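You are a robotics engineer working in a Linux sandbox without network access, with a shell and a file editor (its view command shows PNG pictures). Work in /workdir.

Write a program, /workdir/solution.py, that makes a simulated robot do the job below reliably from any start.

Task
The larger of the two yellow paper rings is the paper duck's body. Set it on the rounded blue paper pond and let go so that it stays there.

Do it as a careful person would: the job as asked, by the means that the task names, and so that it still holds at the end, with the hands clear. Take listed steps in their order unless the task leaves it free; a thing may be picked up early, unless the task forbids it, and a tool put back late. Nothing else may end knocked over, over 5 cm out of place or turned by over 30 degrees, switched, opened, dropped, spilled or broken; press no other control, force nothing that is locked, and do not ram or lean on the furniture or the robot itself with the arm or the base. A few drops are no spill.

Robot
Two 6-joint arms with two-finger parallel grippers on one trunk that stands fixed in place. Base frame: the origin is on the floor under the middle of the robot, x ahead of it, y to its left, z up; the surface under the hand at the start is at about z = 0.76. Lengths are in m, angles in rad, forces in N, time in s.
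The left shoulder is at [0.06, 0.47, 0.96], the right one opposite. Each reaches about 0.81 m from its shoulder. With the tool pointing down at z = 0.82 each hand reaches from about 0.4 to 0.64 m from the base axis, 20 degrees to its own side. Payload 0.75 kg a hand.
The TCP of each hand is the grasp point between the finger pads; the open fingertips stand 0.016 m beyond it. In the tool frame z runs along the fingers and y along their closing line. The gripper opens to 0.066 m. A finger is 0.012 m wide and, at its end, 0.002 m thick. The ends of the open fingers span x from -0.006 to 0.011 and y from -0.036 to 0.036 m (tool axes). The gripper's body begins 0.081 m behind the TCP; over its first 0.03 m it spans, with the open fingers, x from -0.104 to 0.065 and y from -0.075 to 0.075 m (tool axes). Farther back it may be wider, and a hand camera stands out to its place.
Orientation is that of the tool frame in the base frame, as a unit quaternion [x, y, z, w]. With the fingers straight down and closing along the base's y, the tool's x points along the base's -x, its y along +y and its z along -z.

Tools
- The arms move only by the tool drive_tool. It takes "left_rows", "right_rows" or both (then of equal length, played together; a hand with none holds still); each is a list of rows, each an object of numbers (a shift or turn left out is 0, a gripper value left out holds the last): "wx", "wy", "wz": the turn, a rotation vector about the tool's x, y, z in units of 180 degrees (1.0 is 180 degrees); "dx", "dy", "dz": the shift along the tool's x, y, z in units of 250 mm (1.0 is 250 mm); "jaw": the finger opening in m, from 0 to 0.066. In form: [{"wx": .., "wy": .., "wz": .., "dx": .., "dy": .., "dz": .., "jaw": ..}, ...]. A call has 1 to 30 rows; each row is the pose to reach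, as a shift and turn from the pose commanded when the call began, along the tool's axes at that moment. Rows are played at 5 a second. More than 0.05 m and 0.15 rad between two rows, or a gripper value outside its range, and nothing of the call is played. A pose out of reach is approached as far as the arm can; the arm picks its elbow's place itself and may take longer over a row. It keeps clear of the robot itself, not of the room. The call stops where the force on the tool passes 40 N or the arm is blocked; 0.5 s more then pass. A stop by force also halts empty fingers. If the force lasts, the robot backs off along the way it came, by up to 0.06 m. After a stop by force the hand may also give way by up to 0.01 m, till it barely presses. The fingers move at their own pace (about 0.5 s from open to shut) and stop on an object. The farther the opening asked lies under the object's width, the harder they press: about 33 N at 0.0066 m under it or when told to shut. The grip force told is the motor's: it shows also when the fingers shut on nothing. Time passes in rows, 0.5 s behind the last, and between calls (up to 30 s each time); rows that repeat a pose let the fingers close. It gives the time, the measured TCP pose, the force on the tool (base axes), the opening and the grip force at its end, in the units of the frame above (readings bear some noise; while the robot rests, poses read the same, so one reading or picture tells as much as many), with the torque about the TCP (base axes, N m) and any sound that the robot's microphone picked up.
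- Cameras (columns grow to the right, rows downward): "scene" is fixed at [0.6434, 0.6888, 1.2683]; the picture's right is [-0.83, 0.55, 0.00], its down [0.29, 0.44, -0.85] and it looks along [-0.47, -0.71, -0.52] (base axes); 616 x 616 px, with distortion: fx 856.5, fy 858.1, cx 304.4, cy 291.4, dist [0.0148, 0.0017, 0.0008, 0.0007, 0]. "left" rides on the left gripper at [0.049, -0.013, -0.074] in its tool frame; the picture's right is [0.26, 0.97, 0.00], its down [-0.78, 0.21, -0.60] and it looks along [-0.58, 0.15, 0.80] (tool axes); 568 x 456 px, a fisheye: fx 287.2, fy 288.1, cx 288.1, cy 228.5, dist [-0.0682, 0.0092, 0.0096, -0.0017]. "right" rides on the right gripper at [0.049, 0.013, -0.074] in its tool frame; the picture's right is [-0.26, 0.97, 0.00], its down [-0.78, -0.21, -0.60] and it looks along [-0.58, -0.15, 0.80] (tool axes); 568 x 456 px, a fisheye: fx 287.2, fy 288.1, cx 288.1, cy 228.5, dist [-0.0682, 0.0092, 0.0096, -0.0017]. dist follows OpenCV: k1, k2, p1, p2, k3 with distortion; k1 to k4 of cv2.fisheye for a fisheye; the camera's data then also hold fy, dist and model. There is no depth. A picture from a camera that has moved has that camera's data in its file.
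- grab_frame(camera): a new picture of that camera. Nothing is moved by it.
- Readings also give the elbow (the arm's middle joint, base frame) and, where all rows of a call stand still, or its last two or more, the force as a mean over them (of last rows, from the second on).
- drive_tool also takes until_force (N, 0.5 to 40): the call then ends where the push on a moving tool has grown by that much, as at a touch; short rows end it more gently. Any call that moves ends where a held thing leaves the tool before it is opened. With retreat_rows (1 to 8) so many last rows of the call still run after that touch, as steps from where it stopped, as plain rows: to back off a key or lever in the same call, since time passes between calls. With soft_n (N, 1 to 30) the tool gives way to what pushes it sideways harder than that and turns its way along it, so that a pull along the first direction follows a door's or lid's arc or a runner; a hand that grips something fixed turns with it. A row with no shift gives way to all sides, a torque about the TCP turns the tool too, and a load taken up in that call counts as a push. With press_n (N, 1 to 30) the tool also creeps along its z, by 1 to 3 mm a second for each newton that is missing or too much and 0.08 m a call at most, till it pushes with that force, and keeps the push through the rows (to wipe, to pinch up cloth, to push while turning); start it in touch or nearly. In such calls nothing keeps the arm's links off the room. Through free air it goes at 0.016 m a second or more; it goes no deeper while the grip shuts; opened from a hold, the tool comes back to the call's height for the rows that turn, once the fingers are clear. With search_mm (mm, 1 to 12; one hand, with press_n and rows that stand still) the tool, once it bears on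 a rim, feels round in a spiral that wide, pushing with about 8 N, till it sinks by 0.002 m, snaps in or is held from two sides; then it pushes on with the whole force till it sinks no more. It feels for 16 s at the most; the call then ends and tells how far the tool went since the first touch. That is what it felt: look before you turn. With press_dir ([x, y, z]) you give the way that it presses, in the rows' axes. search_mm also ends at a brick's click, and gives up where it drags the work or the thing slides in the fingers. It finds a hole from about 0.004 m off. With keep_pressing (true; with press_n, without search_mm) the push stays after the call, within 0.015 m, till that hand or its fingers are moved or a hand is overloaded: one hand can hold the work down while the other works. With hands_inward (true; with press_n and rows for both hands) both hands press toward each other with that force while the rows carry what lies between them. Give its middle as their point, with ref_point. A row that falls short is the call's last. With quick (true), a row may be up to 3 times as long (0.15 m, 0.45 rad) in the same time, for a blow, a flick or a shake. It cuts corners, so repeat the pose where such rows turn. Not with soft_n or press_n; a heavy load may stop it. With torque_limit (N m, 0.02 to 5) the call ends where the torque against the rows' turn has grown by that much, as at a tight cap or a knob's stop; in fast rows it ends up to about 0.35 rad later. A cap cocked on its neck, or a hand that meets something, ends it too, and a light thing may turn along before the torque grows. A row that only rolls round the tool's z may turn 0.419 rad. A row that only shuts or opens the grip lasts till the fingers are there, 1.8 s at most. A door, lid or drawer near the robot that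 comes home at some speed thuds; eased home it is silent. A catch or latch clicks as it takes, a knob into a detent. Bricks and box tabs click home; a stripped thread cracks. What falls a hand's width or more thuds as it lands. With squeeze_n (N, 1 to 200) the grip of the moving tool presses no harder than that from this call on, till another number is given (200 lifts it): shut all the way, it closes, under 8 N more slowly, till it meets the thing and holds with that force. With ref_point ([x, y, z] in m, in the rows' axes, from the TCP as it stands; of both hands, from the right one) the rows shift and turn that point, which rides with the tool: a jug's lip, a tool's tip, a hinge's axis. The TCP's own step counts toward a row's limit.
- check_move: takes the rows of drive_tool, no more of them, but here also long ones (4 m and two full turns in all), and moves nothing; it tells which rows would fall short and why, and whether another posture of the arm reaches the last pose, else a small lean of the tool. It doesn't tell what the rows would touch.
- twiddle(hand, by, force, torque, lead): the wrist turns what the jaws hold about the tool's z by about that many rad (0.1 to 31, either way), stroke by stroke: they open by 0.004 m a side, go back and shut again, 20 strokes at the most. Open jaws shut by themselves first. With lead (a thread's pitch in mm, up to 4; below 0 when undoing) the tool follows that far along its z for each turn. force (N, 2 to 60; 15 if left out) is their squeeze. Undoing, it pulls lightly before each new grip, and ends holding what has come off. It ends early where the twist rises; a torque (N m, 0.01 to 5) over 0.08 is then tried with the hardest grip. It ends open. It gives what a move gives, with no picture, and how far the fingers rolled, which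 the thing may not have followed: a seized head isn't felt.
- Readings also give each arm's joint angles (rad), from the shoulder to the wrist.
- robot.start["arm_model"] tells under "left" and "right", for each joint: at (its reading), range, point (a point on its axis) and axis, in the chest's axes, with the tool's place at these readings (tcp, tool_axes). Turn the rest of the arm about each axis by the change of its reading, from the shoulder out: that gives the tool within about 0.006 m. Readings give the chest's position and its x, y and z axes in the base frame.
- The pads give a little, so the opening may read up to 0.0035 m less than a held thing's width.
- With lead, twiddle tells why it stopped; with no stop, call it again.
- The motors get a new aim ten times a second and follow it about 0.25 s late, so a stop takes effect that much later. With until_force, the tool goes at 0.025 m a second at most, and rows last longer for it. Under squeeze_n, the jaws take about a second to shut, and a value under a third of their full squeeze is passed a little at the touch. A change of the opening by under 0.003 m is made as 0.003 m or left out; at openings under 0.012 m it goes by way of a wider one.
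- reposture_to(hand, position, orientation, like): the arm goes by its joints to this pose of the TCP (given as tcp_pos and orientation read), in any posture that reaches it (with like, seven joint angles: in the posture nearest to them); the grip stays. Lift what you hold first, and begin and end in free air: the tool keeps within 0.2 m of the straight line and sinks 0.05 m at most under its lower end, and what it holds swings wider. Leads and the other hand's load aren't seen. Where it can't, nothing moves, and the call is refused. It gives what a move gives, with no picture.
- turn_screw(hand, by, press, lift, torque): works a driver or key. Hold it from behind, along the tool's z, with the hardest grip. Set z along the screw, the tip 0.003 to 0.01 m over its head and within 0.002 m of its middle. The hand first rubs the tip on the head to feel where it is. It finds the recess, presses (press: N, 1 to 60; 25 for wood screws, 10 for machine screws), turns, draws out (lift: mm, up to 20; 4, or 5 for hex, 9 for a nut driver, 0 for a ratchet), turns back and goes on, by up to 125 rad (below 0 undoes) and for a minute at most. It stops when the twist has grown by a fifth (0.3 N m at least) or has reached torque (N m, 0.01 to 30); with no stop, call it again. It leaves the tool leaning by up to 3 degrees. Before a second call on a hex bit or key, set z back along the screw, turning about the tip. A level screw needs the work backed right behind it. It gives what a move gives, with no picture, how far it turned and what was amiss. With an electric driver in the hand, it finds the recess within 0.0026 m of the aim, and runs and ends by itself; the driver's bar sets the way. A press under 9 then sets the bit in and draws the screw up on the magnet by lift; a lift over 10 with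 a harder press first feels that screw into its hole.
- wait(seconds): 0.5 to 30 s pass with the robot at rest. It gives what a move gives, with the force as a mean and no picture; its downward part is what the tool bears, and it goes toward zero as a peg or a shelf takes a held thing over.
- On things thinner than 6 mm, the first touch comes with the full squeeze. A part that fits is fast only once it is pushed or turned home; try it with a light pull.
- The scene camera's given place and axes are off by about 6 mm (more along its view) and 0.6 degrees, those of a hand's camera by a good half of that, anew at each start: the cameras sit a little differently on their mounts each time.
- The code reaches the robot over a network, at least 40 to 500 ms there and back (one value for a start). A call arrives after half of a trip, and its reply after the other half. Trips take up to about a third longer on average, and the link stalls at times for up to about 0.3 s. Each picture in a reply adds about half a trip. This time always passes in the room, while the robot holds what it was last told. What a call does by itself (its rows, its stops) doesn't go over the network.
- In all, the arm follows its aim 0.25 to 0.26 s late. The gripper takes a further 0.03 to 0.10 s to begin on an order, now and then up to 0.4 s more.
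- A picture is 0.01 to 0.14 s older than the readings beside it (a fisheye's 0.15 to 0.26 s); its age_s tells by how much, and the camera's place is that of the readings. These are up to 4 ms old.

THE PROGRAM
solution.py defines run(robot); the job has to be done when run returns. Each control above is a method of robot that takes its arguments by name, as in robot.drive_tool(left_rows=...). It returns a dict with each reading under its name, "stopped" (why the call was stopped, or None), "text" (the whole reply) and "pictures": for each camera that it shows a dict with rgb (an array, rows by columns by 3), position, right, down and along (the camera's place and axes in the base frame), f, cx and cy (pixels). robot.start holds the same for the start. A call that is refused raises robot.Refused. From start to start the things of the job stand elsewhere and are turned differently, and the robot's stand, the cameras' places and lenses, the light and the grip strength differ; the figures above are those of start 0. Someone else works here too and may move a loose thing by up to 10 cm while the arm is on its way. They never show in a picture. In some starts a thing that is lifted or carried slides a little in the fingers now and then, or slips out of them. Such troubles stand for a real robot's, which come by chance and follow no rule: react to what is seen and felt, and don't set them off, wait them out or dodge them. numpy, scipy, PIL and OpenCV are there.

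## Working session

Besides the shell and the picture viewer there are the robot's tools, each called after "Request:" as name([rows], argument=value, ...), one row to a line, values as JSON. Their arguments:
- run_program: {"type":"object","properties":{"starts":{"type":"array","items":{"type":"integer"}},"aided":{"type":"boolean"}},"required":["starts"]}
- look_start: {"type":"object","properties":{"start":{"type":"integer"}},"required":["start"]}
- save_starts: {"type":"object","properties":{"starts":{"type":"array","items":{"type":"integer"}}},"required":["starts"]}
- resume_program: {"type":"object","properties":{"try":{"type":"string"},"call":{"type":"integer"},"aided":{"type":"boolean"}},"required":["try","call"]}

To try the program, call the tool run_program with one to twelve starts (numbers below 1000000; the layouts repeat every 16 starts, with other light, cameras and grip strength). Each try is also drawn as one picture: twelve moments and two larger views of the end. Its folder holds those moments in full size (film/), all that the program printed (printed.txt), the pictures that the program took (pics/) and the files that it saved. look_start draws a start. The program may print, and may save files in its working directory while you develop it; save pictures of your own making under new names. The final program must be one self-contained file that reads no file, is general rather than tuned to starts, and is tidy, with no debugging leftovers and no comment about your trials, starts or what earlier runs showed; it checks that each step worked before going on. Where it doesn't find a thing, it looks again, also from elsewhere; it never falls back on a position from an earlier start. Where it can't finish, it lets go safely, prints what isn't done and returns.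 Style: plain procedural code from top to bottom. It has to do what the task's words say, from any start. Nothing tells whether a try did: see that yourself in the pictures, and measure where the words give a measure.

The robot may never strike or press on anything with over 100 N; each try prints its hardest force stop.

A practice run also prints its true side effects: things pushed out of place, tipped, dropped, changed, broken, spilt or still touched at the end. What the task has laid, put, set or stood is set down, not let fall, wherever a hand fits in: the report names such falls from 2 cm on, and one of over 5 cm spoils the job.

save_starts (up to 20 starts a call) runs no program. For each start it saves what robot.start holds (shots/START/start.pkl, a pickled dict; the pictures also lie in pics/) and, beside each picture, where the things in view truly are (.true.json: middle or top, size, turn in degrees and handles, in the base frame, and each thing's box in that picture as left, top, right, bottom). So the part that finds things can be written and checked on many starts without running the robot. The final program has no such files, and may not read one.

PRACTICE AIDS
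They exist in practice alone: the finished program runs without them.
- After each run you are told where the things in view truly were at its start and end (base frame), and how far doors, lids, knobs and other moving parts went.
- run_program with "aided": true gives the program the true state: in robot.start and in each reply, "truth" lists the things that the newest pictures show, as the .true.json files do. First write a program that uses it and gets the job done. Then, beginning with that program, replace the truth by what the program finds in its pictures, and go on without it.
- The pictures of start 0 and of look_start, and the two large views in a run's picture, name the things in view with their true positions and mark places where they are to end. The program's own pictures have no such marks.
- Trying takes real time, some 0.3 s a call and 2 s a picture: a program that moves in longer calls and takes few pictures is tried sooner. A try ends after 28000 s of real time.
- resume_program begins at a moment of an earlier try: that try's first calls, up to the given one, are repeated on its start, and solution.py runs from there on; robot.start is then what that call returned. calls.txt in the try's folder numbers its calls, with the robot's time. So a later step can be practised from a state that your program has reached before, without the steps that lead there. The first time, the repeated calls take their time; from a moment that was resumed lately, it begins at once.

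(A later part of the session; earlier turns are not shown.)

Request:
run_program(starts=[43,17,44,27,31,34,36,40,52,2,6,13])

```text
start 43: the program ran to its end; ended at 81 s after 52 calls; force stops 0; side effects: none; picture: runs/007_start43/film.png
truly, at the start (base frame, m): large paper ring middle [0.363, 0.07, 0.786], its own corners [[0.368, 0.041, 0.762], [0.355, 0.043, 0.76], [0.361, 0.099, 0.76], [0.375, 0.097, 0.762]], 33% lying open; blue paper pond middle [0.375, 0.27, 0.76], its own corners [[0.32, 0.23, 0.76], [0.423, 0.228, 0.76], [0.42, 0.315, 0.76], [0.318, 0.306, 0.76]], 100% lying open; small paper ring middle [0.343, -0.08, 0.78], its own corners [[0.349, -0.108, 0.762], [0.336, -0.107, 0.76], [0.341, -0.052, 0.76], [0.354, -0.054, 0.762]], 33% lying open; eraser middle [0.28, 0.122, 0.766], turned -90.0 degrees; short paper strip middle [0.67, 0.285, 0.76], its own corners [[0.59, 0.262, 0.76], [0.748, 0.253, 0.76], [0.75, 0.308, 0.76], [0.593, 0.316, 0.76]], 100% lying open; long paper strip middle [0.67, 0.195, 0.76], its own corners [[0.573, 0.162, 0.76], [0.77, 0.173, 0.76], [0.767, 0.227, 0.76], [0.57, 0.217, 0.76]], 100% lying open; yellow paper sheet middle [0.698, -0.037, 0.76], its own corners [[0.61, 0.067, 0.76], [0.594, -0.122, 0.76], [0.783, -0.14, 0.76], [0.804, 0.046, 0.76]], 100% lying open
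truly, at the end (base frame, m): large paper ring middle [0.381, 0.27, 0.786], its own corners [[0.386, 0.241, 0.762], [0.372, 0.242, 0.76], [0.379, 0.298, 0.76], [0.393, 0.297, 0.762]], 33% lying open; blue paper pond middle [0.375, 0.269, 0.76], its own corners [[0.32, 0.229, 0.76], [0.423, 0.227, 0.76], [0.421, 0.314, 0.76], [0.318, 0.306, 0.76]], 100% lying open; eraser middle [0.28, 0.122, 0.766], turned -90.0 degrees; short paper strip middle [0.67, 0.285, 0.76], its own corners [[0.59, 0.262, 0.76], [0.748, 0.253, 0.76], [0.75, 0.308, 0.76], [0.593, 0.316, 0.76]], 100% lying open; long paper strip middle [0.67, 0.195, 0.76], its own corners [[0.573, 0.162, 0.76], [0.77, 0.173, 0.76], [0.767, 0.227, 0.76], [0.57, 0.217, 0.76]], 100% lying open; small paper ring middle [0.343, -0.08, 0.78], its own corners [[0.349, -0.108, 0.762], [0.336, -0.107, 0.76], [0.341, -0.052, 0.76], [0.354, -0.054, 0.762]], 33% lying open; glue bottle middle [0.686, -0.399, 0.772], turned -107.0 degrees; pencil middle [0.679, -0.488, 0.764], turned 128.0 degrees; orange paper sheet middle [0.7, -0.267, 0.76], its own corners [[0.588, -0.129, 0.76], [0.537, -0.332, 0.76], [0.812, -0.406, 0.76], [0.861, -0.199, 0.76]], 100% lying open; clear cap middle [0.712, -0.444, 0.766], turned -110.0 degrees
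the ring lies 3 mm from the pond's middle
done: the large ring rests on the pond

start 17: the program ran to its end; ended at 66 s after 54 calls; force stops 0; side effects: none; picture: runs/007_start17/film.png
truly, at the start (base frame, m): large paper ring middle [0.363, 0.07, 0.786], its own corners [[0.368, 0.041, 0.762], [0.355, 0.043, 0.76], [0.361, 0.099, 0.76], [0.375, 0.097, 0.762]], 33% lying open; blue paper pond middle [0.375, 0.27, 0.76], its own corners [[0.32, 0.23, 0.76], [0.423, 0.228, 0.76], [0.42, 0.315, 0.76], [0.318, 0.306, 0.76]], 100% lying open; eraser middle [0.28, 0.002, 0.766], turned -90.0 degrees; small paper ring middle [0.343, -0.08, 0.78], its own corners [[0.349, -0.108, 0.762], [0.336, -0.107, 0.76], [0.341, -0.052, 0.76], [0.354, -0.054, 0.762]], 33% lying open; short paper strip middle [0.67, 0.285, 0.76], its own corners [[0.59, 0.262, 0.76], [0.748, 0.253, 0.76], [0.75, 0.308, 0.76], [0.593, 0.316, 0.76]], 100% lying open; long paper strip middle [0.67, 0.195, 0.76], its own corners [[0.573, 0.162, 0.76], [0.77, 0.173, 0.76], [0.767, 0.227, 0.76], [0.57, 0.217, 0.76]], 100% lying open; yellow paper sheet middle [0.698, -0.037, 0.76], its own corners [[0.61, 0.067, 0.76], [0.594, -0.122, 0.76], [0.783, -0.14, 0.76], [0.804, 0.046, 0.76]], 100% lying open; steel ruler middle [0.708, -0.089, 0.76], turned 177.0 degrees
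truly, at the end (base frame, m): large paper ring middle [0.374, 0.27, 0.786], its own corners [[0.379, 0.241, 0.762], [0.365, 0.243, 0.76], [0.372, 0.299, 0.76], [0.386, 0.297, 0.762]], 33% lying open; blue paper pond middle [0.377, 0.269, 0.76], its own corners [[0.322, 0.229, 0.76], [0.425, 0.227, 0.76], [0.422, 0.314, 0.76], [0.319, 0.305, 0.76]], 100% lying open; eraser middle [0.28, 0.002, 0.766], turned -90.0 degrees; short paper strip middle [0.67, 0.285, 0.76], its own corners [[0.59, 0.262, 0.76], [0.748, 0.253, 0.76], [0.75, 0.308, 0.76], [0.593, 0.316, 0.76]], 100% lying open; long paper strip middle [0.67, 0.195, 0.76], its own corners [[0.573, 0.162, 0.76], [0.77, 0.173, 0.76], [0.767, 0.227, 0.76], [0.57, 0.217, 0.76]], 100% lying open; small paper ring middle [0.343, -0.08, 0.78], its own corners [[0.349, -0.108, 0.762], [0.336, -0.107, 0.76], [0.341, -0.052, 0.76], [0.354, -0.054, 0.762]], 33% lying open; glue bottle middle [0.686, -0.399, 0.772], turned -107.0 degrees; pencil middle [0.679, -0.488, 0.764], turned 128.0 degrees; orange paper sheet middle [0.7, -0.267, 0.76], its own corners [[0.588, -0.129, 0.76], [0.537, -0.332, 0.76], [0.812, -0.406, 0.76], [0.861, -0.199, 0.76]], 100% lying open
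the ring lies 1 mm from the pond's middle
done: the large ring rests on the pond

start 44: the program ran to its end; ended at 63 s after 52 calls; force stops 0; side effects: none; picture: runs/007_start44/film.png
truly, at the start (base frame, m): large paper ring middle [0.363, 0.07, 0.786], its own corners [[0.368, 0.041, 0.762], [0.355, 0.043, 0.76], [0.361, 0.099, 0.76], [0.375, 0.097, 0.762]], 33% lying open; blue paper pond middle [0.375, 0.27, 0.76], its own corners [[0.32, 0.23, 0.76], [0.423, 0.228, 0.76], [0.42, 0.315, 0.76], [0.318, 0.306, 0.76]], 100% lying open; small paper ring middle [0.343, -0.08, 0.78], its own corners [[0.349, -0.108, 0.762], [0.336, -0.107, 0.76], [0.341, -0.052, 0.76], [0.354, -0.054, 0.762]], 33% lying open; eraser middle [0.28, 0.12, 0.766], turned -90.0 degrees; short paper strip middle [0.67, 0.285, 0.76], its own corners [[0.59, 0.262, 0.76], [0.748, 0.253, 0.76], [0.75, 0.308, 0.76], [0.593, 0.316, 0.76]], 100% lying open; long paper strip middle [0.67, 0.195, 0.76], its own corners [[0.573, 0.162, 0.76], [0.77, 0.173, 0.76], [0.767, 0.227, 0.76], [0.57, 0.217, 0.76]], 100% lying open; yellow paper sheet middle [0.698, -0.037, 0.76], its own corners [[0.61, 0.067, 0.76], [0.594, -0.122, 0.76], [0.783, -0.14, 0.76], [0.804, 0.046, 0.76]], 100% lying open; steel ruler middle [0.708, -0.089, 0.76], turned 177.0 degrees
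truly, at the end (base frame, m): large paper ring middle [0.371, 0.268, 0.786], its own corners [[0.376, 0.239, 0.762], [0.362, 0.241, 0.76], [0.37, 0.297, 0.76], [0.384, 0.295, 0.762]], 33% lying open; blue paper pond middle [0.375, 0.27, 0.76], its own corners [[0.32, 0.23, 0.76], [0.423, 0.228, 0.76], [0.42, 0.315, 0.76], [0.318, 0.306, 0.76]], 100% lying open; eraser middle [0.28, 0.12, 0.766], turned -90.0 degrees; short paper strip middle [0.67, 0.285, 0.76], its own corners [[0.59, 0.262, 0.76], [0.748, 0.253, 0.76], [0.75, 0.308, 0.76], [0.593, 0.316, 0.76]], 100% lying open; long paper strip middle [0.67, 0.195, 0.76], its own corners [[0.573, 0.162, 0.76], [0.77, 0.173, 0.76], [0.767, 0.227, 0.76], [0.57, 0.217, 0.76]], 100% lying open; small paper ring middle [0.343, -0.08, 0.78], its own corners [[0.349, -0.108, 0.762], [0.336, -0.107, 0.76], [0.341, -0.052, 0.76], [0.354, -0.054, 0.762]], 33% lying open; glue bottle middle [0.686, -0.399, 0.772], turned -107.0 degrees; paper beak middle [0.535, -0.665, 0.761], its own corners [[0.524, -0.651, 0.761], [0.531, -0.682, 0.761], [0.546, -0.679, 0.761], [0.539, -0.648, 0.761]], 100% lying open; pencil middle [0.679, -0.488, 0.764], turned 128.0 degrees; orange paper sheet middle [0.7, -0.267, 0.76], its own corners [[0.588, -0.129, 0.76], [0.537, -0.332, 0.76], [0.812, -0.406, 0.76], [0.861, -0.199, 0.76]], 100% lying open
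the ring lies 3 mm from the pond's middle
done: the large ring rests on the pond

start 27: the program ran to its end; ended at 66 s after 53 calls; force stops 0; side effects: none; picture: runs/007_start27/film.png
truly, at the start (base frame, m): large paper ring middle [0.363, 0.07, 0.786], its own corners [[0.368, 0.041, 0.762], [0.355, 0.043, 0.76], [0.361, 0.099, 0.76], [0.375, 0.097, 0.762]], 33% lying open; blue paper pond middle [0.375, 0.27, 0.76], its own corners [[0.32, 0.23, 0.76], [0.423, 0.228, 0.76], [0.42, 0.315, 0.76], [0.318, 0.306, 0.76]], 100% lying open; small paper ring middle [0.343, -0.08, 0.78], its own corners [[0.349, -0.108, 0.762], [0.336, -0.107, 0.76], [0.341, -0.052, 0.76], [0.354, -0.054, 0.762]], 33% lying open; eraser middle [0.28, 0.122, 0.766], turned -90.0 degrees; short paper strip middle [0.67, 0.285, 0.76], its own corners [[0.59, 0.262, 0.76], [0.748, 0.253, 0.76], [0.75, 0.308, 0.76], [0.593, 0.316, 0.76]], 100% lying open; yellow paper sheet middle [0.698, -0.037, 0.76], its own corners [[0.61, 0.067, 0.76], [0.594, -0.122, 0.76], [0.783, -0.14, 0.76], [0.804, 0.046, 0.76]], 100% lying open; steel ruler middle [0.708, -0.089, 0.76], turned 177.0 degrees
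truly, at the end (base frame, m): large paper ring middle [0.382, 0.271, 0.786], its own corners [[0.388, 0.242, 0.762], [0.374, 0.243, 0.76], [0.38, 0.3, 0.76], [0.394, 0.298, 0.762]], 33% lying open; blue paper pond middle [0.375, 0.27, 0.76], its own corners [[0.32, 0.23, 0.76], [0.423, 0.228, 0.76], [0.421, 0.315, 0.76], [0.318, 0.307, 0.76]], 100% lying open; eraser middle [0.28, 0.122, 0.766], turned -90.0 degrees; short paper strip middle [0.67, 0.285, 0.76], its own corners [[0.59, 0.262, 0.76], [0.748, 0.253, 0.76], [0.75, 0.308, 0.76], [0.593, 0.316, 0.76]], 100% lying open; long paper strip middle [0.67, 0.195, 0.76], its own corners [[0.573, 0.162, 0.76], [0.77, 0.173, 0.76], [0.767, 0.227, 0.76], [0.57, 0.217, 0.76]], 100% lying open; small paper ring middle [0.343, -0.08, 0.78], its own corners [[0.349, -0.108, 0.762], [0.336, -0.107, 0.76], [0.341, -0.052, 0.76], [0.354, -0.054, 0.762]], 33% lying open; glue bottle middle [0.686, -0.399, 0.772], turned -107.0 degrees; pencil middle [0.679, -0.488, 0.764], turned 128.0 degrees; orange paper sheet middle [0.7, -0.267, 0.76], its own corners [[0.588, -0.129, 0.76], [0.537, -0.332, 0.76], [0.812, -0.406, 0.76], [0.861, -0.199, 0.76]], 100% lying open; clear cap middle [0.712, -0.444, 0.766], turned -110.0 degrees
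the ring lies 4 mm from the pond's middle
done: the large ring rests on the pond

start 31: the program ran to its end; ended at 242 s after 201 calls; force stops 0; side effects: none; picture: runs/007_start31/film.png
truly, at the start (base frame, m): large paper ring middle [0.363, 0.02, 0.786], its own corners [[0.368, -0.009, 0.762], [0.355, -0.007, 0.76], [0.361, 0.049, 0.76], [0.375, 0.047, 0.762]], 33% lying open; blue paper pond middle [0.375, 0.22, 0.76], its own corners [[0.32, 0.18, 0.76], [0.423, 0.178, 0.76], [0.42, 0.265, 0.76], [0.317, 0.256, 0.76]], 100% lying open; small paper ring middle [0.343, -0.13, 0.78], its own corners [[0.349, -0.158, 0.762], [0.336, -0.157, 0.76], [0.341, -0.102, 0.76], [0.354, -0.104, 0.762]], 33% lying open; eraser middle [0.415, 0.1, 0.766], turned -90.0 degrees; short paper strip middle [0.67, 0.235, 0.76], its own corners [[0.59, 0.212, 0.76], [0.747, 0.203, 0.76], [0.75, 0.258, 0.76], [0.593, 0.266, 0.76]], 100% lying open; yellow paper sheet middle [0.698, -0.087, 0.76], its own corners [[0.61, 0.017, 0.76], [0.594, -0.172, 0.76], [0.783, -0.19, 0.76], [0.804, -0.004, 0.76]], 100% lying open; long paper strip middle [0.67, 0.145, 0.76], its own corners [[0.573, 0.112, 0.76], [0.77, 0.123, 0.76], [0.767, 0.177, 0.76], [0.57, 0.167, 0.76]], 100% lying open
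truly, at the end (base frame, m): large paper ring middle [0.381, 0.221, 0.786], its own corners [[0.386, 0.192, 0.762], [0.373, 0.193, 0.76], [0.378, 0.25, 0.76], [0.392, 0.248, 0.762]], 33% lying open; blue paper pond middle [0.374, 0.22, 0.76], its own corners [[0.32, 0.18, 0.76], [0.423, 0.178, 0.76], [0.42, 0.265, 0.76], [0.317, 0.256, 0.76]], 100% lying open; eraser middle [0.415, 0.1, 0.766], turned -90.0 degrees; small paper ring middle [0.343, -0.13, 0.78], its own corners [[0.349, -0.158, 0.762], [0.336, -0.157, 0.76], [0.341, -0.102, 0.76], [0.354, -0.104, 0.762]], 33% lying open; short paper strip middle [0.67, 0.235, 0.76], its own corners [[0.59, 0.212, 0.76], [0.747, 0.203, 0.76], [0.75, 0.258, 0.76], [0.593, 0.266, 0.76]], 100% lying open; long paper strip middle [0.67, 0.145, 0.76], its own corners [[0.573, 0.112, 0.76], [0.77, 0.123, 0.76], [0.767, 0.177, 0.76], [0.57, 0.167, 0.76]], 100% lying open; glue bottle middle [0.686, -0.449, 0.772], turned -107.0 degrees; orange paper sheet middle [0.7, -0.317, 0.76], its own corners [[0.588, -0.179, 0.76], [0.537, -0.382, 0.76], [0.812, -0.456, 0.76], [0.861, -0.249, 0.76]], 100% lying open
the ring isn't set on the pond yet; looking again
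the ring isn't set on the pond yet; looking again
the ring isn't set on the pond yet; looking again
the ring isn't set on the pond yet; looking again
the ring isn't set on the pond yet; looking again
the ring lies 4 mm from the pond's middle
done: the large ring rests on the pond

start 34: the program ran to its end; ended at 99 s after 64 calls; force stops 0; side effects: none; picture: runs/007_start34/film.png
truly, at the start (base frame, m): large paper ring middle [0.363, 0.07, 0.786], its own corners [[0.368, 0.041, 0.762], [0.355, 0.043, 0.76], [0.361, 0.099, 0.76], [0.375, 0.097, 0.762]], 33% lying open; blue paper pond middle [0.375, 0.27, 0.76], its own corners [[0.32, 0.23, 0.76], [0.423, 0.228, 0.76], [0.42, 0.315, 0.76], [0.317, 0.306, 0.76]], 100% lying open; small paper ring middle [0.343, -0.08, 0.78], its own corners [[0.349, -0.108, 0.762], [0.336, -0.106, 0.76], [0.341, -0.052, 0.76], [0.354, -0.053, 0.762]], 33% lying open; eraser middle [0.349, 0.15, 0.766], turned -90.0 degrees; short paper strip middle [0.67, 0.285, 0.76], its own corners [[0.59, 0.262, 0.76], [0.747, 0.253, 0.76], [0.75, 0.308, 0.76], [0.593, 0.317, 0.76]], 100% lying open; long paper strip middle [0.67, 0.195, 0.76], its own corners [[0.573, 0.162, 0.76], [0.77, 0.173, 0.76], [0.767, 0.228, 0.76], [0.57, 0.217, 0.76]], 100% lying open
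truly, at the end (base frame, m): large paper ring middle [0.378, 0.273, 0.786], its own corners [[0.384, 0.244, 0.762], [0.37, 0.245, 0.76], [0.376, 0.301, 0.76], [0.39, 0.3, 0.762]], 33% lying open; blue paper pond middle [0.376, 0.269, 0.76], its own corners [[0.321, 0.229, 0.76], [0.424, 0.227, 0.76], [0.421, 0.314, 0.76], [0.318, 0.305, 0.76]], 100% lying open; eraser middle [0.349, 0.15, 0.766], turned -90.0 degrees; short paper strip middle [0.67, 0.285, 0.76], its own corners [[0.59, 0.262, 0.76], [0.747, 0.253, 0.76], [0.75, 0.308, 0.76], [0.593, 0.317, 0.76]], 100% lying open; long paper strip middle [0.67, 0.195, 0.76], its own corners [[0.573, 0.162, 0.76], [0.77, 0.173, 0.76], [0.767, 0.228, 0.76], [0.57, 0.217, 0.76]], 100% lying open; small paper ring middle [0.343, -0.08, 0.78], its own corners [[0.349, -0.108, 0.762], [0.336, -0.106, 0.76], [0.341, -0.052, 0.76], [0.354, -0.053, 0.762]], 33% lying open; glue bottle middle [0.686, -0.399, 0.772], turned -107.0 degrees; pencil middle [0.679, -0.487, 0.764], turned 128.0 degrees; orange paper sheet middle [0.7, -0.267, 0.76], its own corners [[0.588, -0.129, 0.76], [0.537, -0.332, 0.76], [0.812, -0.406, 0.76], [0.861, -0.199, 0.76]], 100% lying open
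the ring lies 2 mm from the pond's middle
done: the large ring rests on the pond

start 36: the program ran to its end; ended at 61 s after 54 calls; force stops 0; side effects: none; picture: runs/007_start36/film.png
truly, at the start (base frame, m): large paper ring middle [0.363, 0.12, 0.786], its own corners [[0.368, 0.091, 0.762], [0.355, 0.093, 0.76], [0.361, 0.149, 0.76], [0.375, 0.147, 0.762]], 33% lying open; blue paper pond middle [0.375, 0.32, 0.76], its own corners [[0.32, 0.28, 0.76], [0.423, 0.278, 0.76], [0.42, 0.365, 0.76], [0.318, 0.356, 0.76]], 100% lying open; small paper ring middle [0.343, -0.03, 0.78], its own corners [[0.349, -0.058, 0.762], [0.336, -0.057, 0.76], [0.341, -0.002, 0.76], [0.354, -0.004, 0.762]], 33% lying open; eraser middle [0.28, 0.089, 0.766], turned -90.0 degrees; yellow paper sheet middle [0.698, 0.013, 0.76], its own corners [[0.61, 0.117, 0.76], [0.594, -0.072, 0.76], [0.783, -0.09, 0.76], [0.804, 0.096, 0.76]], 100% lying open
truly, at the end (base frame, m): large paper ring middle [0.374, 0.321, 0.786], its own corners [[0.379, 0.292, 0.762], [0.365, 0.293, 0.76], [0.372, 0.35, 0.76], [0.386, 0.348, 0.762]], 33% lying open; blue paper pond middle [0.375, 0.32, 0.76], its own corners [[0.32, 0.28, 0.76], [0.423, 0.278, 0.76], [0.42, 0.365, 0.76], [0.318, 0.356, 0.76]], 100% lying open; eraser middle [0.28, 0.089, 0.766], turned -90.0 degrees; short paper strip middle [0.67, 0.335, 0.76], its own corners [[0.59, 0.312, 0.76], [0.748, 0.303, 0.76], [0.75, 0.358, 0.76], [0.593, 0.366, 0.76]], 100% lying open; long paper strip middle [0.67, 0.245, 0.76], its own corners [[0.573, 0.212, 0.76], [0.77, 0.223, 0.76], [0.767, 0.277, 0.76], [0.57, 0.267, 0.76]], 100% lying open; small paper ring middle [0.343, -0.03, 0.78], its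 own corners [[0.349, -0.058, 0.762], [0.336, -0.057, 0.76], [0.341, -0.002, 0.76], [0.354, -0.004, 0.762]], 33% lying open; glue bottle middle [0.686, -0.349, 0.772], turned -107.0 degrees; pencil middle [0.679, -0.438, 0.764], turned 128.0 degrees; clear cap middle [0.712, -0.394, 0.766], turned -110.0 degrees
the ring lies 1 mm from the pond's middle
done: the large ring rests on the pond

start 40: the program ran to its end; ended at 75 s after 53 calls; force stops 0; side effects: none; picture: runs/007_start40/film.png
truly, at the start (base frame, m): large paper ring middle [0.363, 0.07, 0.786], its own corners [[0.368, 0.041, 0.762], [0.355, 0.043, 0.76], [0.361, 0.099, 0.76], [0.375, 0.097, 0.762]], 33% lying open; blue paper pond middle [0.375, 0.27, 0.76], its own corners [[0.32, 0.23, 0.76], [0.423, 0.228, 0.76], [0.42, 0.315, 0.76], [0.318, 0.306, 0.76]], 100% lying open; small paper ring middle [0.343, -0.08, 0.78], its own corners [[0.349, -0.108, 0.762], [0.336, -0.107, 0.76], [0.341, -0.052, 0.76], [0.354, -0.054, 0.762]], 33% lying open; eraser middle [0.28, 0.106, 0.766], turned -90.0 degrees; short paper strip middle [0.67, 0.285, 0.76], its own corners [[0.59, 0.262, 0.76], [0.748, 0.253, 0.76], [0.75, 0.308, 0.76], [0.593, 0.316, 0.76]], 100% lying open; yellow paper sheet middle [0.698, -0.037, 0.76], its own corners [[0.61, 0.067, 0.76], [0.594, -0.122, 0.76], [0.783, -0.14, 0.76], [0.804, 0.046, 0.76]], 100% lying open; long paper strip middle [0.67, 0.195, 0.76], its own corners [[0.573, 0.162, 0.76], [0.77, 0.173, 0.76], [0.767, 0.227, 0.76], [0.57, 0.217, 0.76]], 100% lying open; steel ruler middle [0.708, -0.089, 0.76], turned 177.0 degrees
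truly, at the end (base frame, m): large paper ring middle [0.376, 0.271, 0.786], its own corners [[0.381, 0.241, 0.762], [0.368, 0.243, 0.76], [0.375, 0.299, 0.76], [0.388, 0.298, 0.762]], 33% lying open; blue paper pond middle [0.376, 0.27, 0.76], its own corners [[0.321, 0.23, 0.76], [0.424, 0.228, 0.76], [0.421, 0.315, 0.76], [0.318, 0.306, 0.76]], 100% lying open; eraser middle [0.28, 0.106, 0.766], turned -90.0 degrees; short paper strip middle [0.67, 0.285, 0.76], its own corners [[0.59, 0.262, 0.76], [0.748, 0.253, 0.76], [0.75, 0.308, 0.76], [0.593, 0.316, 0.76]], 100% lying open; long paper strip middle [0.67, 0.195, 0.76], its own corners [[0.573, 0.162, 0.76], [0.77, 0.173, 0.76], [0.767, 0.227, 0.76], [0.57, 0.217, 0.76]], 100% lying open; small paper ring middle [0.343, -0.08, 0.78], its own corners [[0.349, -0.108, 0.762], [0.336, -0.107, 0.76], [0.341, -0.052, 0.76], [0.354, -0.054, 0.762]], 33% lying open; glue bottle middle [0.686, -0.399, 0.772], turned -107.0 degrees; pencil middle [0.679, -0.488, 0.764], turned 128.0 degrees; orange paper sheet middle [0.7, -0.267, 0.76], its own corners [[0.588, -0.129, 0.76], [0.537, -0.332, 0.76], [0.812, -0.406, 0.76], [0.861, -0.199, 0.76]], 100% lying open
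the ring lies 0 mm from the pond's middle
done: the large ring rests on the pond

start 52: the program ran to its end; ended at 70 s after 54 calls; force stops 0; side effects: none; picture: runs/007_start52/film.png
truly, at the start (base frame, m): large paper ring middle [0.363, 0.12, 0.786], its own corners [[0.368, 0.091, 0.762], [0.355, 0.093, 0.76], [0.361, 0.149, 0.76], [0.375, 0.147, 0.762]], 33% lying open; blue paper pond middle [0.375, 0.32, 0.76], its own corners [[0.32, 0.28, 0.76], [0.423, 0.278, 0.76], [0.42, 0.365, 0.76], [0.318, 0.356, 0.76]], 100% lying open; small paper ring middle [0.343, -0.03, 0.78], its own corners [[0.349, -0.058, 0.762], [0.336, -0.057, 0.76], [0.341, -0.002, 0.76], [0.354, -0.004, 0.762]], 33% lying open; eraser middle [0.28, 0.089, 0.766], turned -90.0 degrees; short paper strip middle [0.67, 0.335, 0.76], its own corners [[0.59, 0.312, 0.76], [0.748, 0.303, 0.76], [0.75, 0.358, 0.76], [0.593, 0.366, 0.76]], 100% lying open; long paper strip middle [0.67, 0.245, 0.76], its own corners [[0.573, 0.212, 0.76], [0.77, 0.223, 0.76], [0.767, 0.277, 0.76], [0.57, 0.267, 0.76]], 100% lying open; yellow paper sheet middle [0.698, 0.013, 0.76], its own corners [[0.61, 0.117, 0.76], [0.594, -0.072, 0.76], [0.783, -0.09, 0.76], [0.804, 0.096, 0.76]], 100% lying open
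truly, at the end (base frame, m): large paper ring middle [0.373, 0.319, 0.786], its own corners [[0.379, 0.29, 0.762], [0.365, 0.291, 0.76], [0.372, 0.347, 0.76], [0.386, 0.346, 0.762]], 33% lying open; blue paper pond middle [0.375, 0.32, 0.76], its own corners [[0.32, 0.28, 0.76], [0.423, 0.278, 0.76], [0.42, 0.365, 0.76], [0.318, 0.356, 0.76]], 100% lying open; eraser middle [0.28, 0.089, 0.766], turned -90.0 degrees; short paper strip middle [0.67, 0.335, 0.76], its own corners [[0.59, 0.312, 0.76], [0.748, 0.303, 0.76], [0.75, 0.358, 0.76], [0.593, 0.366, 0.76]], 100% lying open; long paper strip middle [0.67, 0.245, 0.76], its own corners [[0.573, 0.212, 0.76], [0.77, 0.223, 0.76], [0.767, 0.277, 0.76], [0.57, 0.267, 0.76]], 100% lying open; small paper ring middle [0.343, -0.03, 0.78], its own corners [[0.349, -0.058, 0.762], [0.336, -0.057, 0.76], [0.341, -0.002, 0.76], [0.354, -0.004, 0.762]], 33% lying open; glue bottle middle [0.686, -0.349, 0.772], turned -107.0 degrees; pencil middle [0.679, -0.438, 0.764], turned 128.0 degrees; clear cap middle [0.712, -0.394, 0.766], turned -110.0 degrees
the ring lies 2 mm from the pond's middle
done: the large ring rests on the pond

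start 2: the program ran to its end; ended at 76 s after 48 calls; force stops 0; side effects: none; picture: runs/007_start2/film.png
truly, at the start (base frame, m): large paper ring middle [0.363, 0.07, 0.786], its own corners [[0.368, 0.041, 0.762], [0.355, 0.043, 0.76], [0.361, 0.099, 0.76], [0.375, 0.097, 0.762]], 33% lying open; blue paper pond middle [0.375, 0.27, 0.76], its own corners [[0.32, 0.23, 0.76], [0.423, 0.228, 0.76], [0.42, 0.315, 0.76], [0.318, 0.306, 0.76]], 100% lying open; small paper ring middle [0.343, -0.08, 0.78], its own corners [[0.349, -0.108, 0.762], [0.336, -0.107, 0.76], [0.341, -0.052, 0.76], [0.354, -0.054, 0.762]], 33% lying open; eraser middle [0.349, 0.15, 0.766], turned -90.0 degrees; short paper strip middle [0.67, 0.285, 0.76], its own corners [[0.59, 0.262, 0.76], [0.748, 0.253, 0.76], [0.75, 0.308, 0.76], [0.593, 0.316, 0.76]], 100% lying open
truly, at the end (base frame, m): large paper ring middle [0.383, 0.268, 0.786], its own corners [[0.389, 0.239, 0.762], [0.376, 0.24, 0.76], [0.381, 0.297, 0.76], [0.395, 0.295, 0.762]], 33% lying open; blue paper pond middle [0.375, 0.27, 0.76], its own corners [[0.32, 0.23, 0.76], [0.423, 0.228, 0.76], [0.421, 0.315, 0.76], [0.318, 0.306, 0.76]], 100% lying open; eraser middle [0.349, 0.15, 0.766], turned -90.0 degrees; short paper strip middle [0.67, 0.285, 0.76], its own corners [[0.59, 0.262, 0.76], [0.748, 0.253, 0.76], [0.75, 0.308, 0.76], [0.593, 0.316, 0.76]], 100% lying open; long paper strip middle [0.67, 0.195, 0.76], its own corners [[0.573, 0.162, 0.76], [0.77, 0.173, 0.76], [0.767, 0.227, 0.76], [0.57, 0.217, 0.76]], 100% lying open; small paper ring middle [0.343, -0.08, 0.78], its own corners [[0.349, -0.108, 0.762], [0.336, -0.107, 0.76], [0.341, -0.052, 0.76], [0.354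, -0.054, 0.762]], 33% lying open; glue bottle middle [0.686, -0.399, 0.772], turned -107.0 degrees; paper beak middle [0.535, -0.665, 0.761], its own corners [[0.524, -0.651, 0.761], [0.531, -0.682, 0.761], [0.546, -0.679, 0.761], [0.539, -0.648, 0.761]], 100% lying open; pencil middle [0.679, -0.488, 0.764], turned 128.0 degrees; orange paper sheet middle [0.7, -0.267, 0.76], its own corners [[0.588, -0.129, 0.76], [0.537, -0.332, 0.76], [0.812, -0.406, 0.76], [0.861, -0.199, 0.76]], 100% lying open
the ring lies 6 mm from the pond's middle
done: the large ring rests on the pond

start 6: the program ran to its end; ended at 65 s after 49 calls; force stops 0; side effects: none; picture: runs/007_start6/film.png
truly, at the start (base frame, m): large paper ring middle [0.363, 0.07, 0.786], its own corners [[0.368, 0.041, 0.762], [0.355, 0.043, 0.76], [0.361, 0.099, 0.76], [0.375, 0.097, 0.762]], 33% lying open; blue paper pond middle [0.375, 0.27, 0.76], its own corners [[0.32, 0.23, 0.76], [0.423, 0.228, 0.76], [0.42, 0.315, 0.76], [0.318, 0.306, 0.76]], 100% lying open; small paper ring middle [0.343, -0.08, 0.78], its own corners [[0.349, -0.108, 0.762], [0.336, -0.107, 0.76], [0.341, -0.052, 0.76], [0.354, -0.054, 0.762]], 33% lying open; eraser middle [0.28, 0.037, 0.766], turned -90.0 degrees; short paper strip middle [0.67, 0.285, 0.76], its own corners [[0.59, 0.262, 0.76], [0.748, 0.253, 0.76], [0.75, 0.308, 0.76], [0.593, 0.316, 0.76]], 100% lying open; yellow paper sheet middle [0.698, -0.037, 0.76], its own corners [[0.61, 0.067, 0.76], [0.594, -0.122, 0.76], [0.783, -0.14, 0.76], [0.804, 0.046, 0.76]], 100% lying open; long paper strip middle [0.67, 0.195, 0.76], its own corners [[0.573, 0.162, 0.76], [0.77, 0.173, 0.76], [0.767, 0.227, 0.76], [0.57,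 0.217, 0.76]], 100% lying open; steel ruler middle [0.708, -0.089, 0.76], turned 177.0 degrees
truly, at the end (base frame, m): large paper ring middle [0.375, 0.276, 0.786], its own corners [[0.381, 0.247, 0.762], [0.367, 0.248, 0.76], [0.373, 0.304, 0.76], [0.387, 0.303, 0.762]], 33% lying open; blue paper pond middle [0.375, 0.27, 0.76], its own corners [[0.32, 0.23, 0.76], [0.423, 0.228, 0.76], [0.42, 0.315, 0.76], [0.317, 0.306, 0.76]], 100% lying open; eraser middle [0.28, 0.037, 0.766], turned -90.0 degrees; short paper strip middle [0.67, 0.285, 0.76], its own corners [[0.59, 0.262, 0.76], [0.748, 0.253, 0.76], [0.75, 0.308, 0.76], [0.593, 0.316, 0.76]], 100% lying open; long paper strip middle [0.67, 0.195, 0.76], its own corners [[0.573, 0.162, 0.76], [0.77, 0.173, 0.76], [0.767, 0.227, 0.76], [0.57, 0.217, 0.76]], 100% lying open; small paper ring middle [0.343, -0.08, 0.78], its own corners [[0.349, -0.108, 0.762], [0.336, -0.107, 0.76], [0.341, -0.052, 0.76], [0.354, -0.054, 0.762]], 33% lying open; glue bottle middle [0.686, -0.399, 0.772], turned -107.0 degrees; pencil middle [0.679, -0.488, 0.764], turned 128.0 degrees; orange paper sheet middle [0.7, -0.267, 0.76], its own corners [[0.588, -0.129, 0.76], [0.537, -0.332, 0.76], [0.812, -0.406, 0.76], [0.861, -0.199, 0.76]], 100% lying open
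the ring lies 3 mm from the pond's middle
done: the large ring rests on the pond

start 13: the program ran to its end; ended at 85 s after 50 calls; force stops 0; side effects: none; picture: runs/007_start13/film.png
truly, at the start (base frame, m): large paper ring middle [0.363, 0.07, 0.786], its own corners [[0.368, 0.041, 0.762], [0.355, 0.043, 0.76], [0.361, 0.099, 0.76], [0.375, 0.097, 0.762]], 33% lying open; blue paper pond middle [0.375, 0.27, 0.76], its own corners [[0.32, 0.23, 0.76], [0.423, 0.228, 0.76], [0.42, 0.315, 0.76], [0.318, 0.306, 0.76]], 100% lying open; small paper ring middle [0.343, -0.08, 0.78], its own corners [[0.349, -0.108, 0.762], [0.336, -0.107, 0.76], [0.341, -0.052, 0.76], [0.354, -0.054, 0.762]], 33% lying open; eraser middle [0.388, 0.15, 0.766], turned -90.0 degrees; short paper strip middle [0.67, 0.285, 0.76], its own corners [[0.59, 0.262, 0.76], [0.748, 0.253, 0.76], [0.75, 0.308, 0.76], [0.593, 0.316, 0.76]], 100% lying open; yellow paper sheet middle [0.698, -0.037, 0.76], its own corners [[0.61, 0.067, 0.76], [0.594, -0.122, 0.76], [0.783, -0.14, 0.76], [0.804, 0.046, 0.76]], 100% lying open; long paper strip middle [0.67, 0.195, 0.76], its own corners [[0.573, 0.162, 0.76], [0.77, 0.173, 0.76], [0.767, 0.227, 0.76], [0.57, 0.217, 0.76]], 100% lying open
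truly, at the end (base frame, m): large paper ring middle [0.372, 0.267, 0.786], its own corners [[0.378, 0.237, 0.762], [0.364, 0.239, 0.76], [0.371, 0.295, 0.76], [0.384, 0.294, 0.762]], 33% lying open; blue paper pond middle [0.375, 0.27, 0.76], its own corners [[0.32, 0.23, 0.76], [0.423, 0.228, 0.76], [0.42, 0.315, 0.76], [0.317, 0.306, 0.76]], 100% lying open; eraser middle [0.388, 0.15, 0.766], turned -90.0 degrees; short paper strip middle [0.67, 0.285, 0.76], its own corners [[0.59, 0.262, 0.76], [0.748, 0.253, 0.76], [0.75, 0.308, 0.76], [0.593, 0.316, 0.76]], 100% lying open; long paper strip middle [0.67, 0.195, 0.76], its own corners [[0.573, 0.162, 0.76], [0.77, 0.173, 0.76], [0.767, 0.227, 0.76], [0.57, 0.217, 0.76]], 100% lying open; small paper ring middle [0.343, -0.08, 0.78], its own corners [[0.349, -0.108, 0.762], [0.336, -0.107, 0.76], [0.341, -0.052, 0.76], [0.354, -0.054, 0.762]], 33% lying open; glue bottle middle [0.686, -0.399, 0.772], turned -107.0 degrees; paper beak middle [0.535, -0.665, 0.761], its own corners [[0.524, -0.651, 0.761], [0.531, -0.682, 0.761], [0.546, -0.679, 0.761], [0.539, -0.648, 0.761]], 100% lying open; pencil middle [0.679, -0.488, 0.764], turned 128.0 degrees; orange paper sheet middle [0.7, -0.267, 0.76], its own corners [[0.588, -0.129, 0.76], [0.537, -0.332, 0.76], [0.812, -0.406, 0.76], [0.861, -0.199, 0.76]], 100% lying open
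the ring lies 3 mm from the pond's middle
done: the large ring rests on the pond
```

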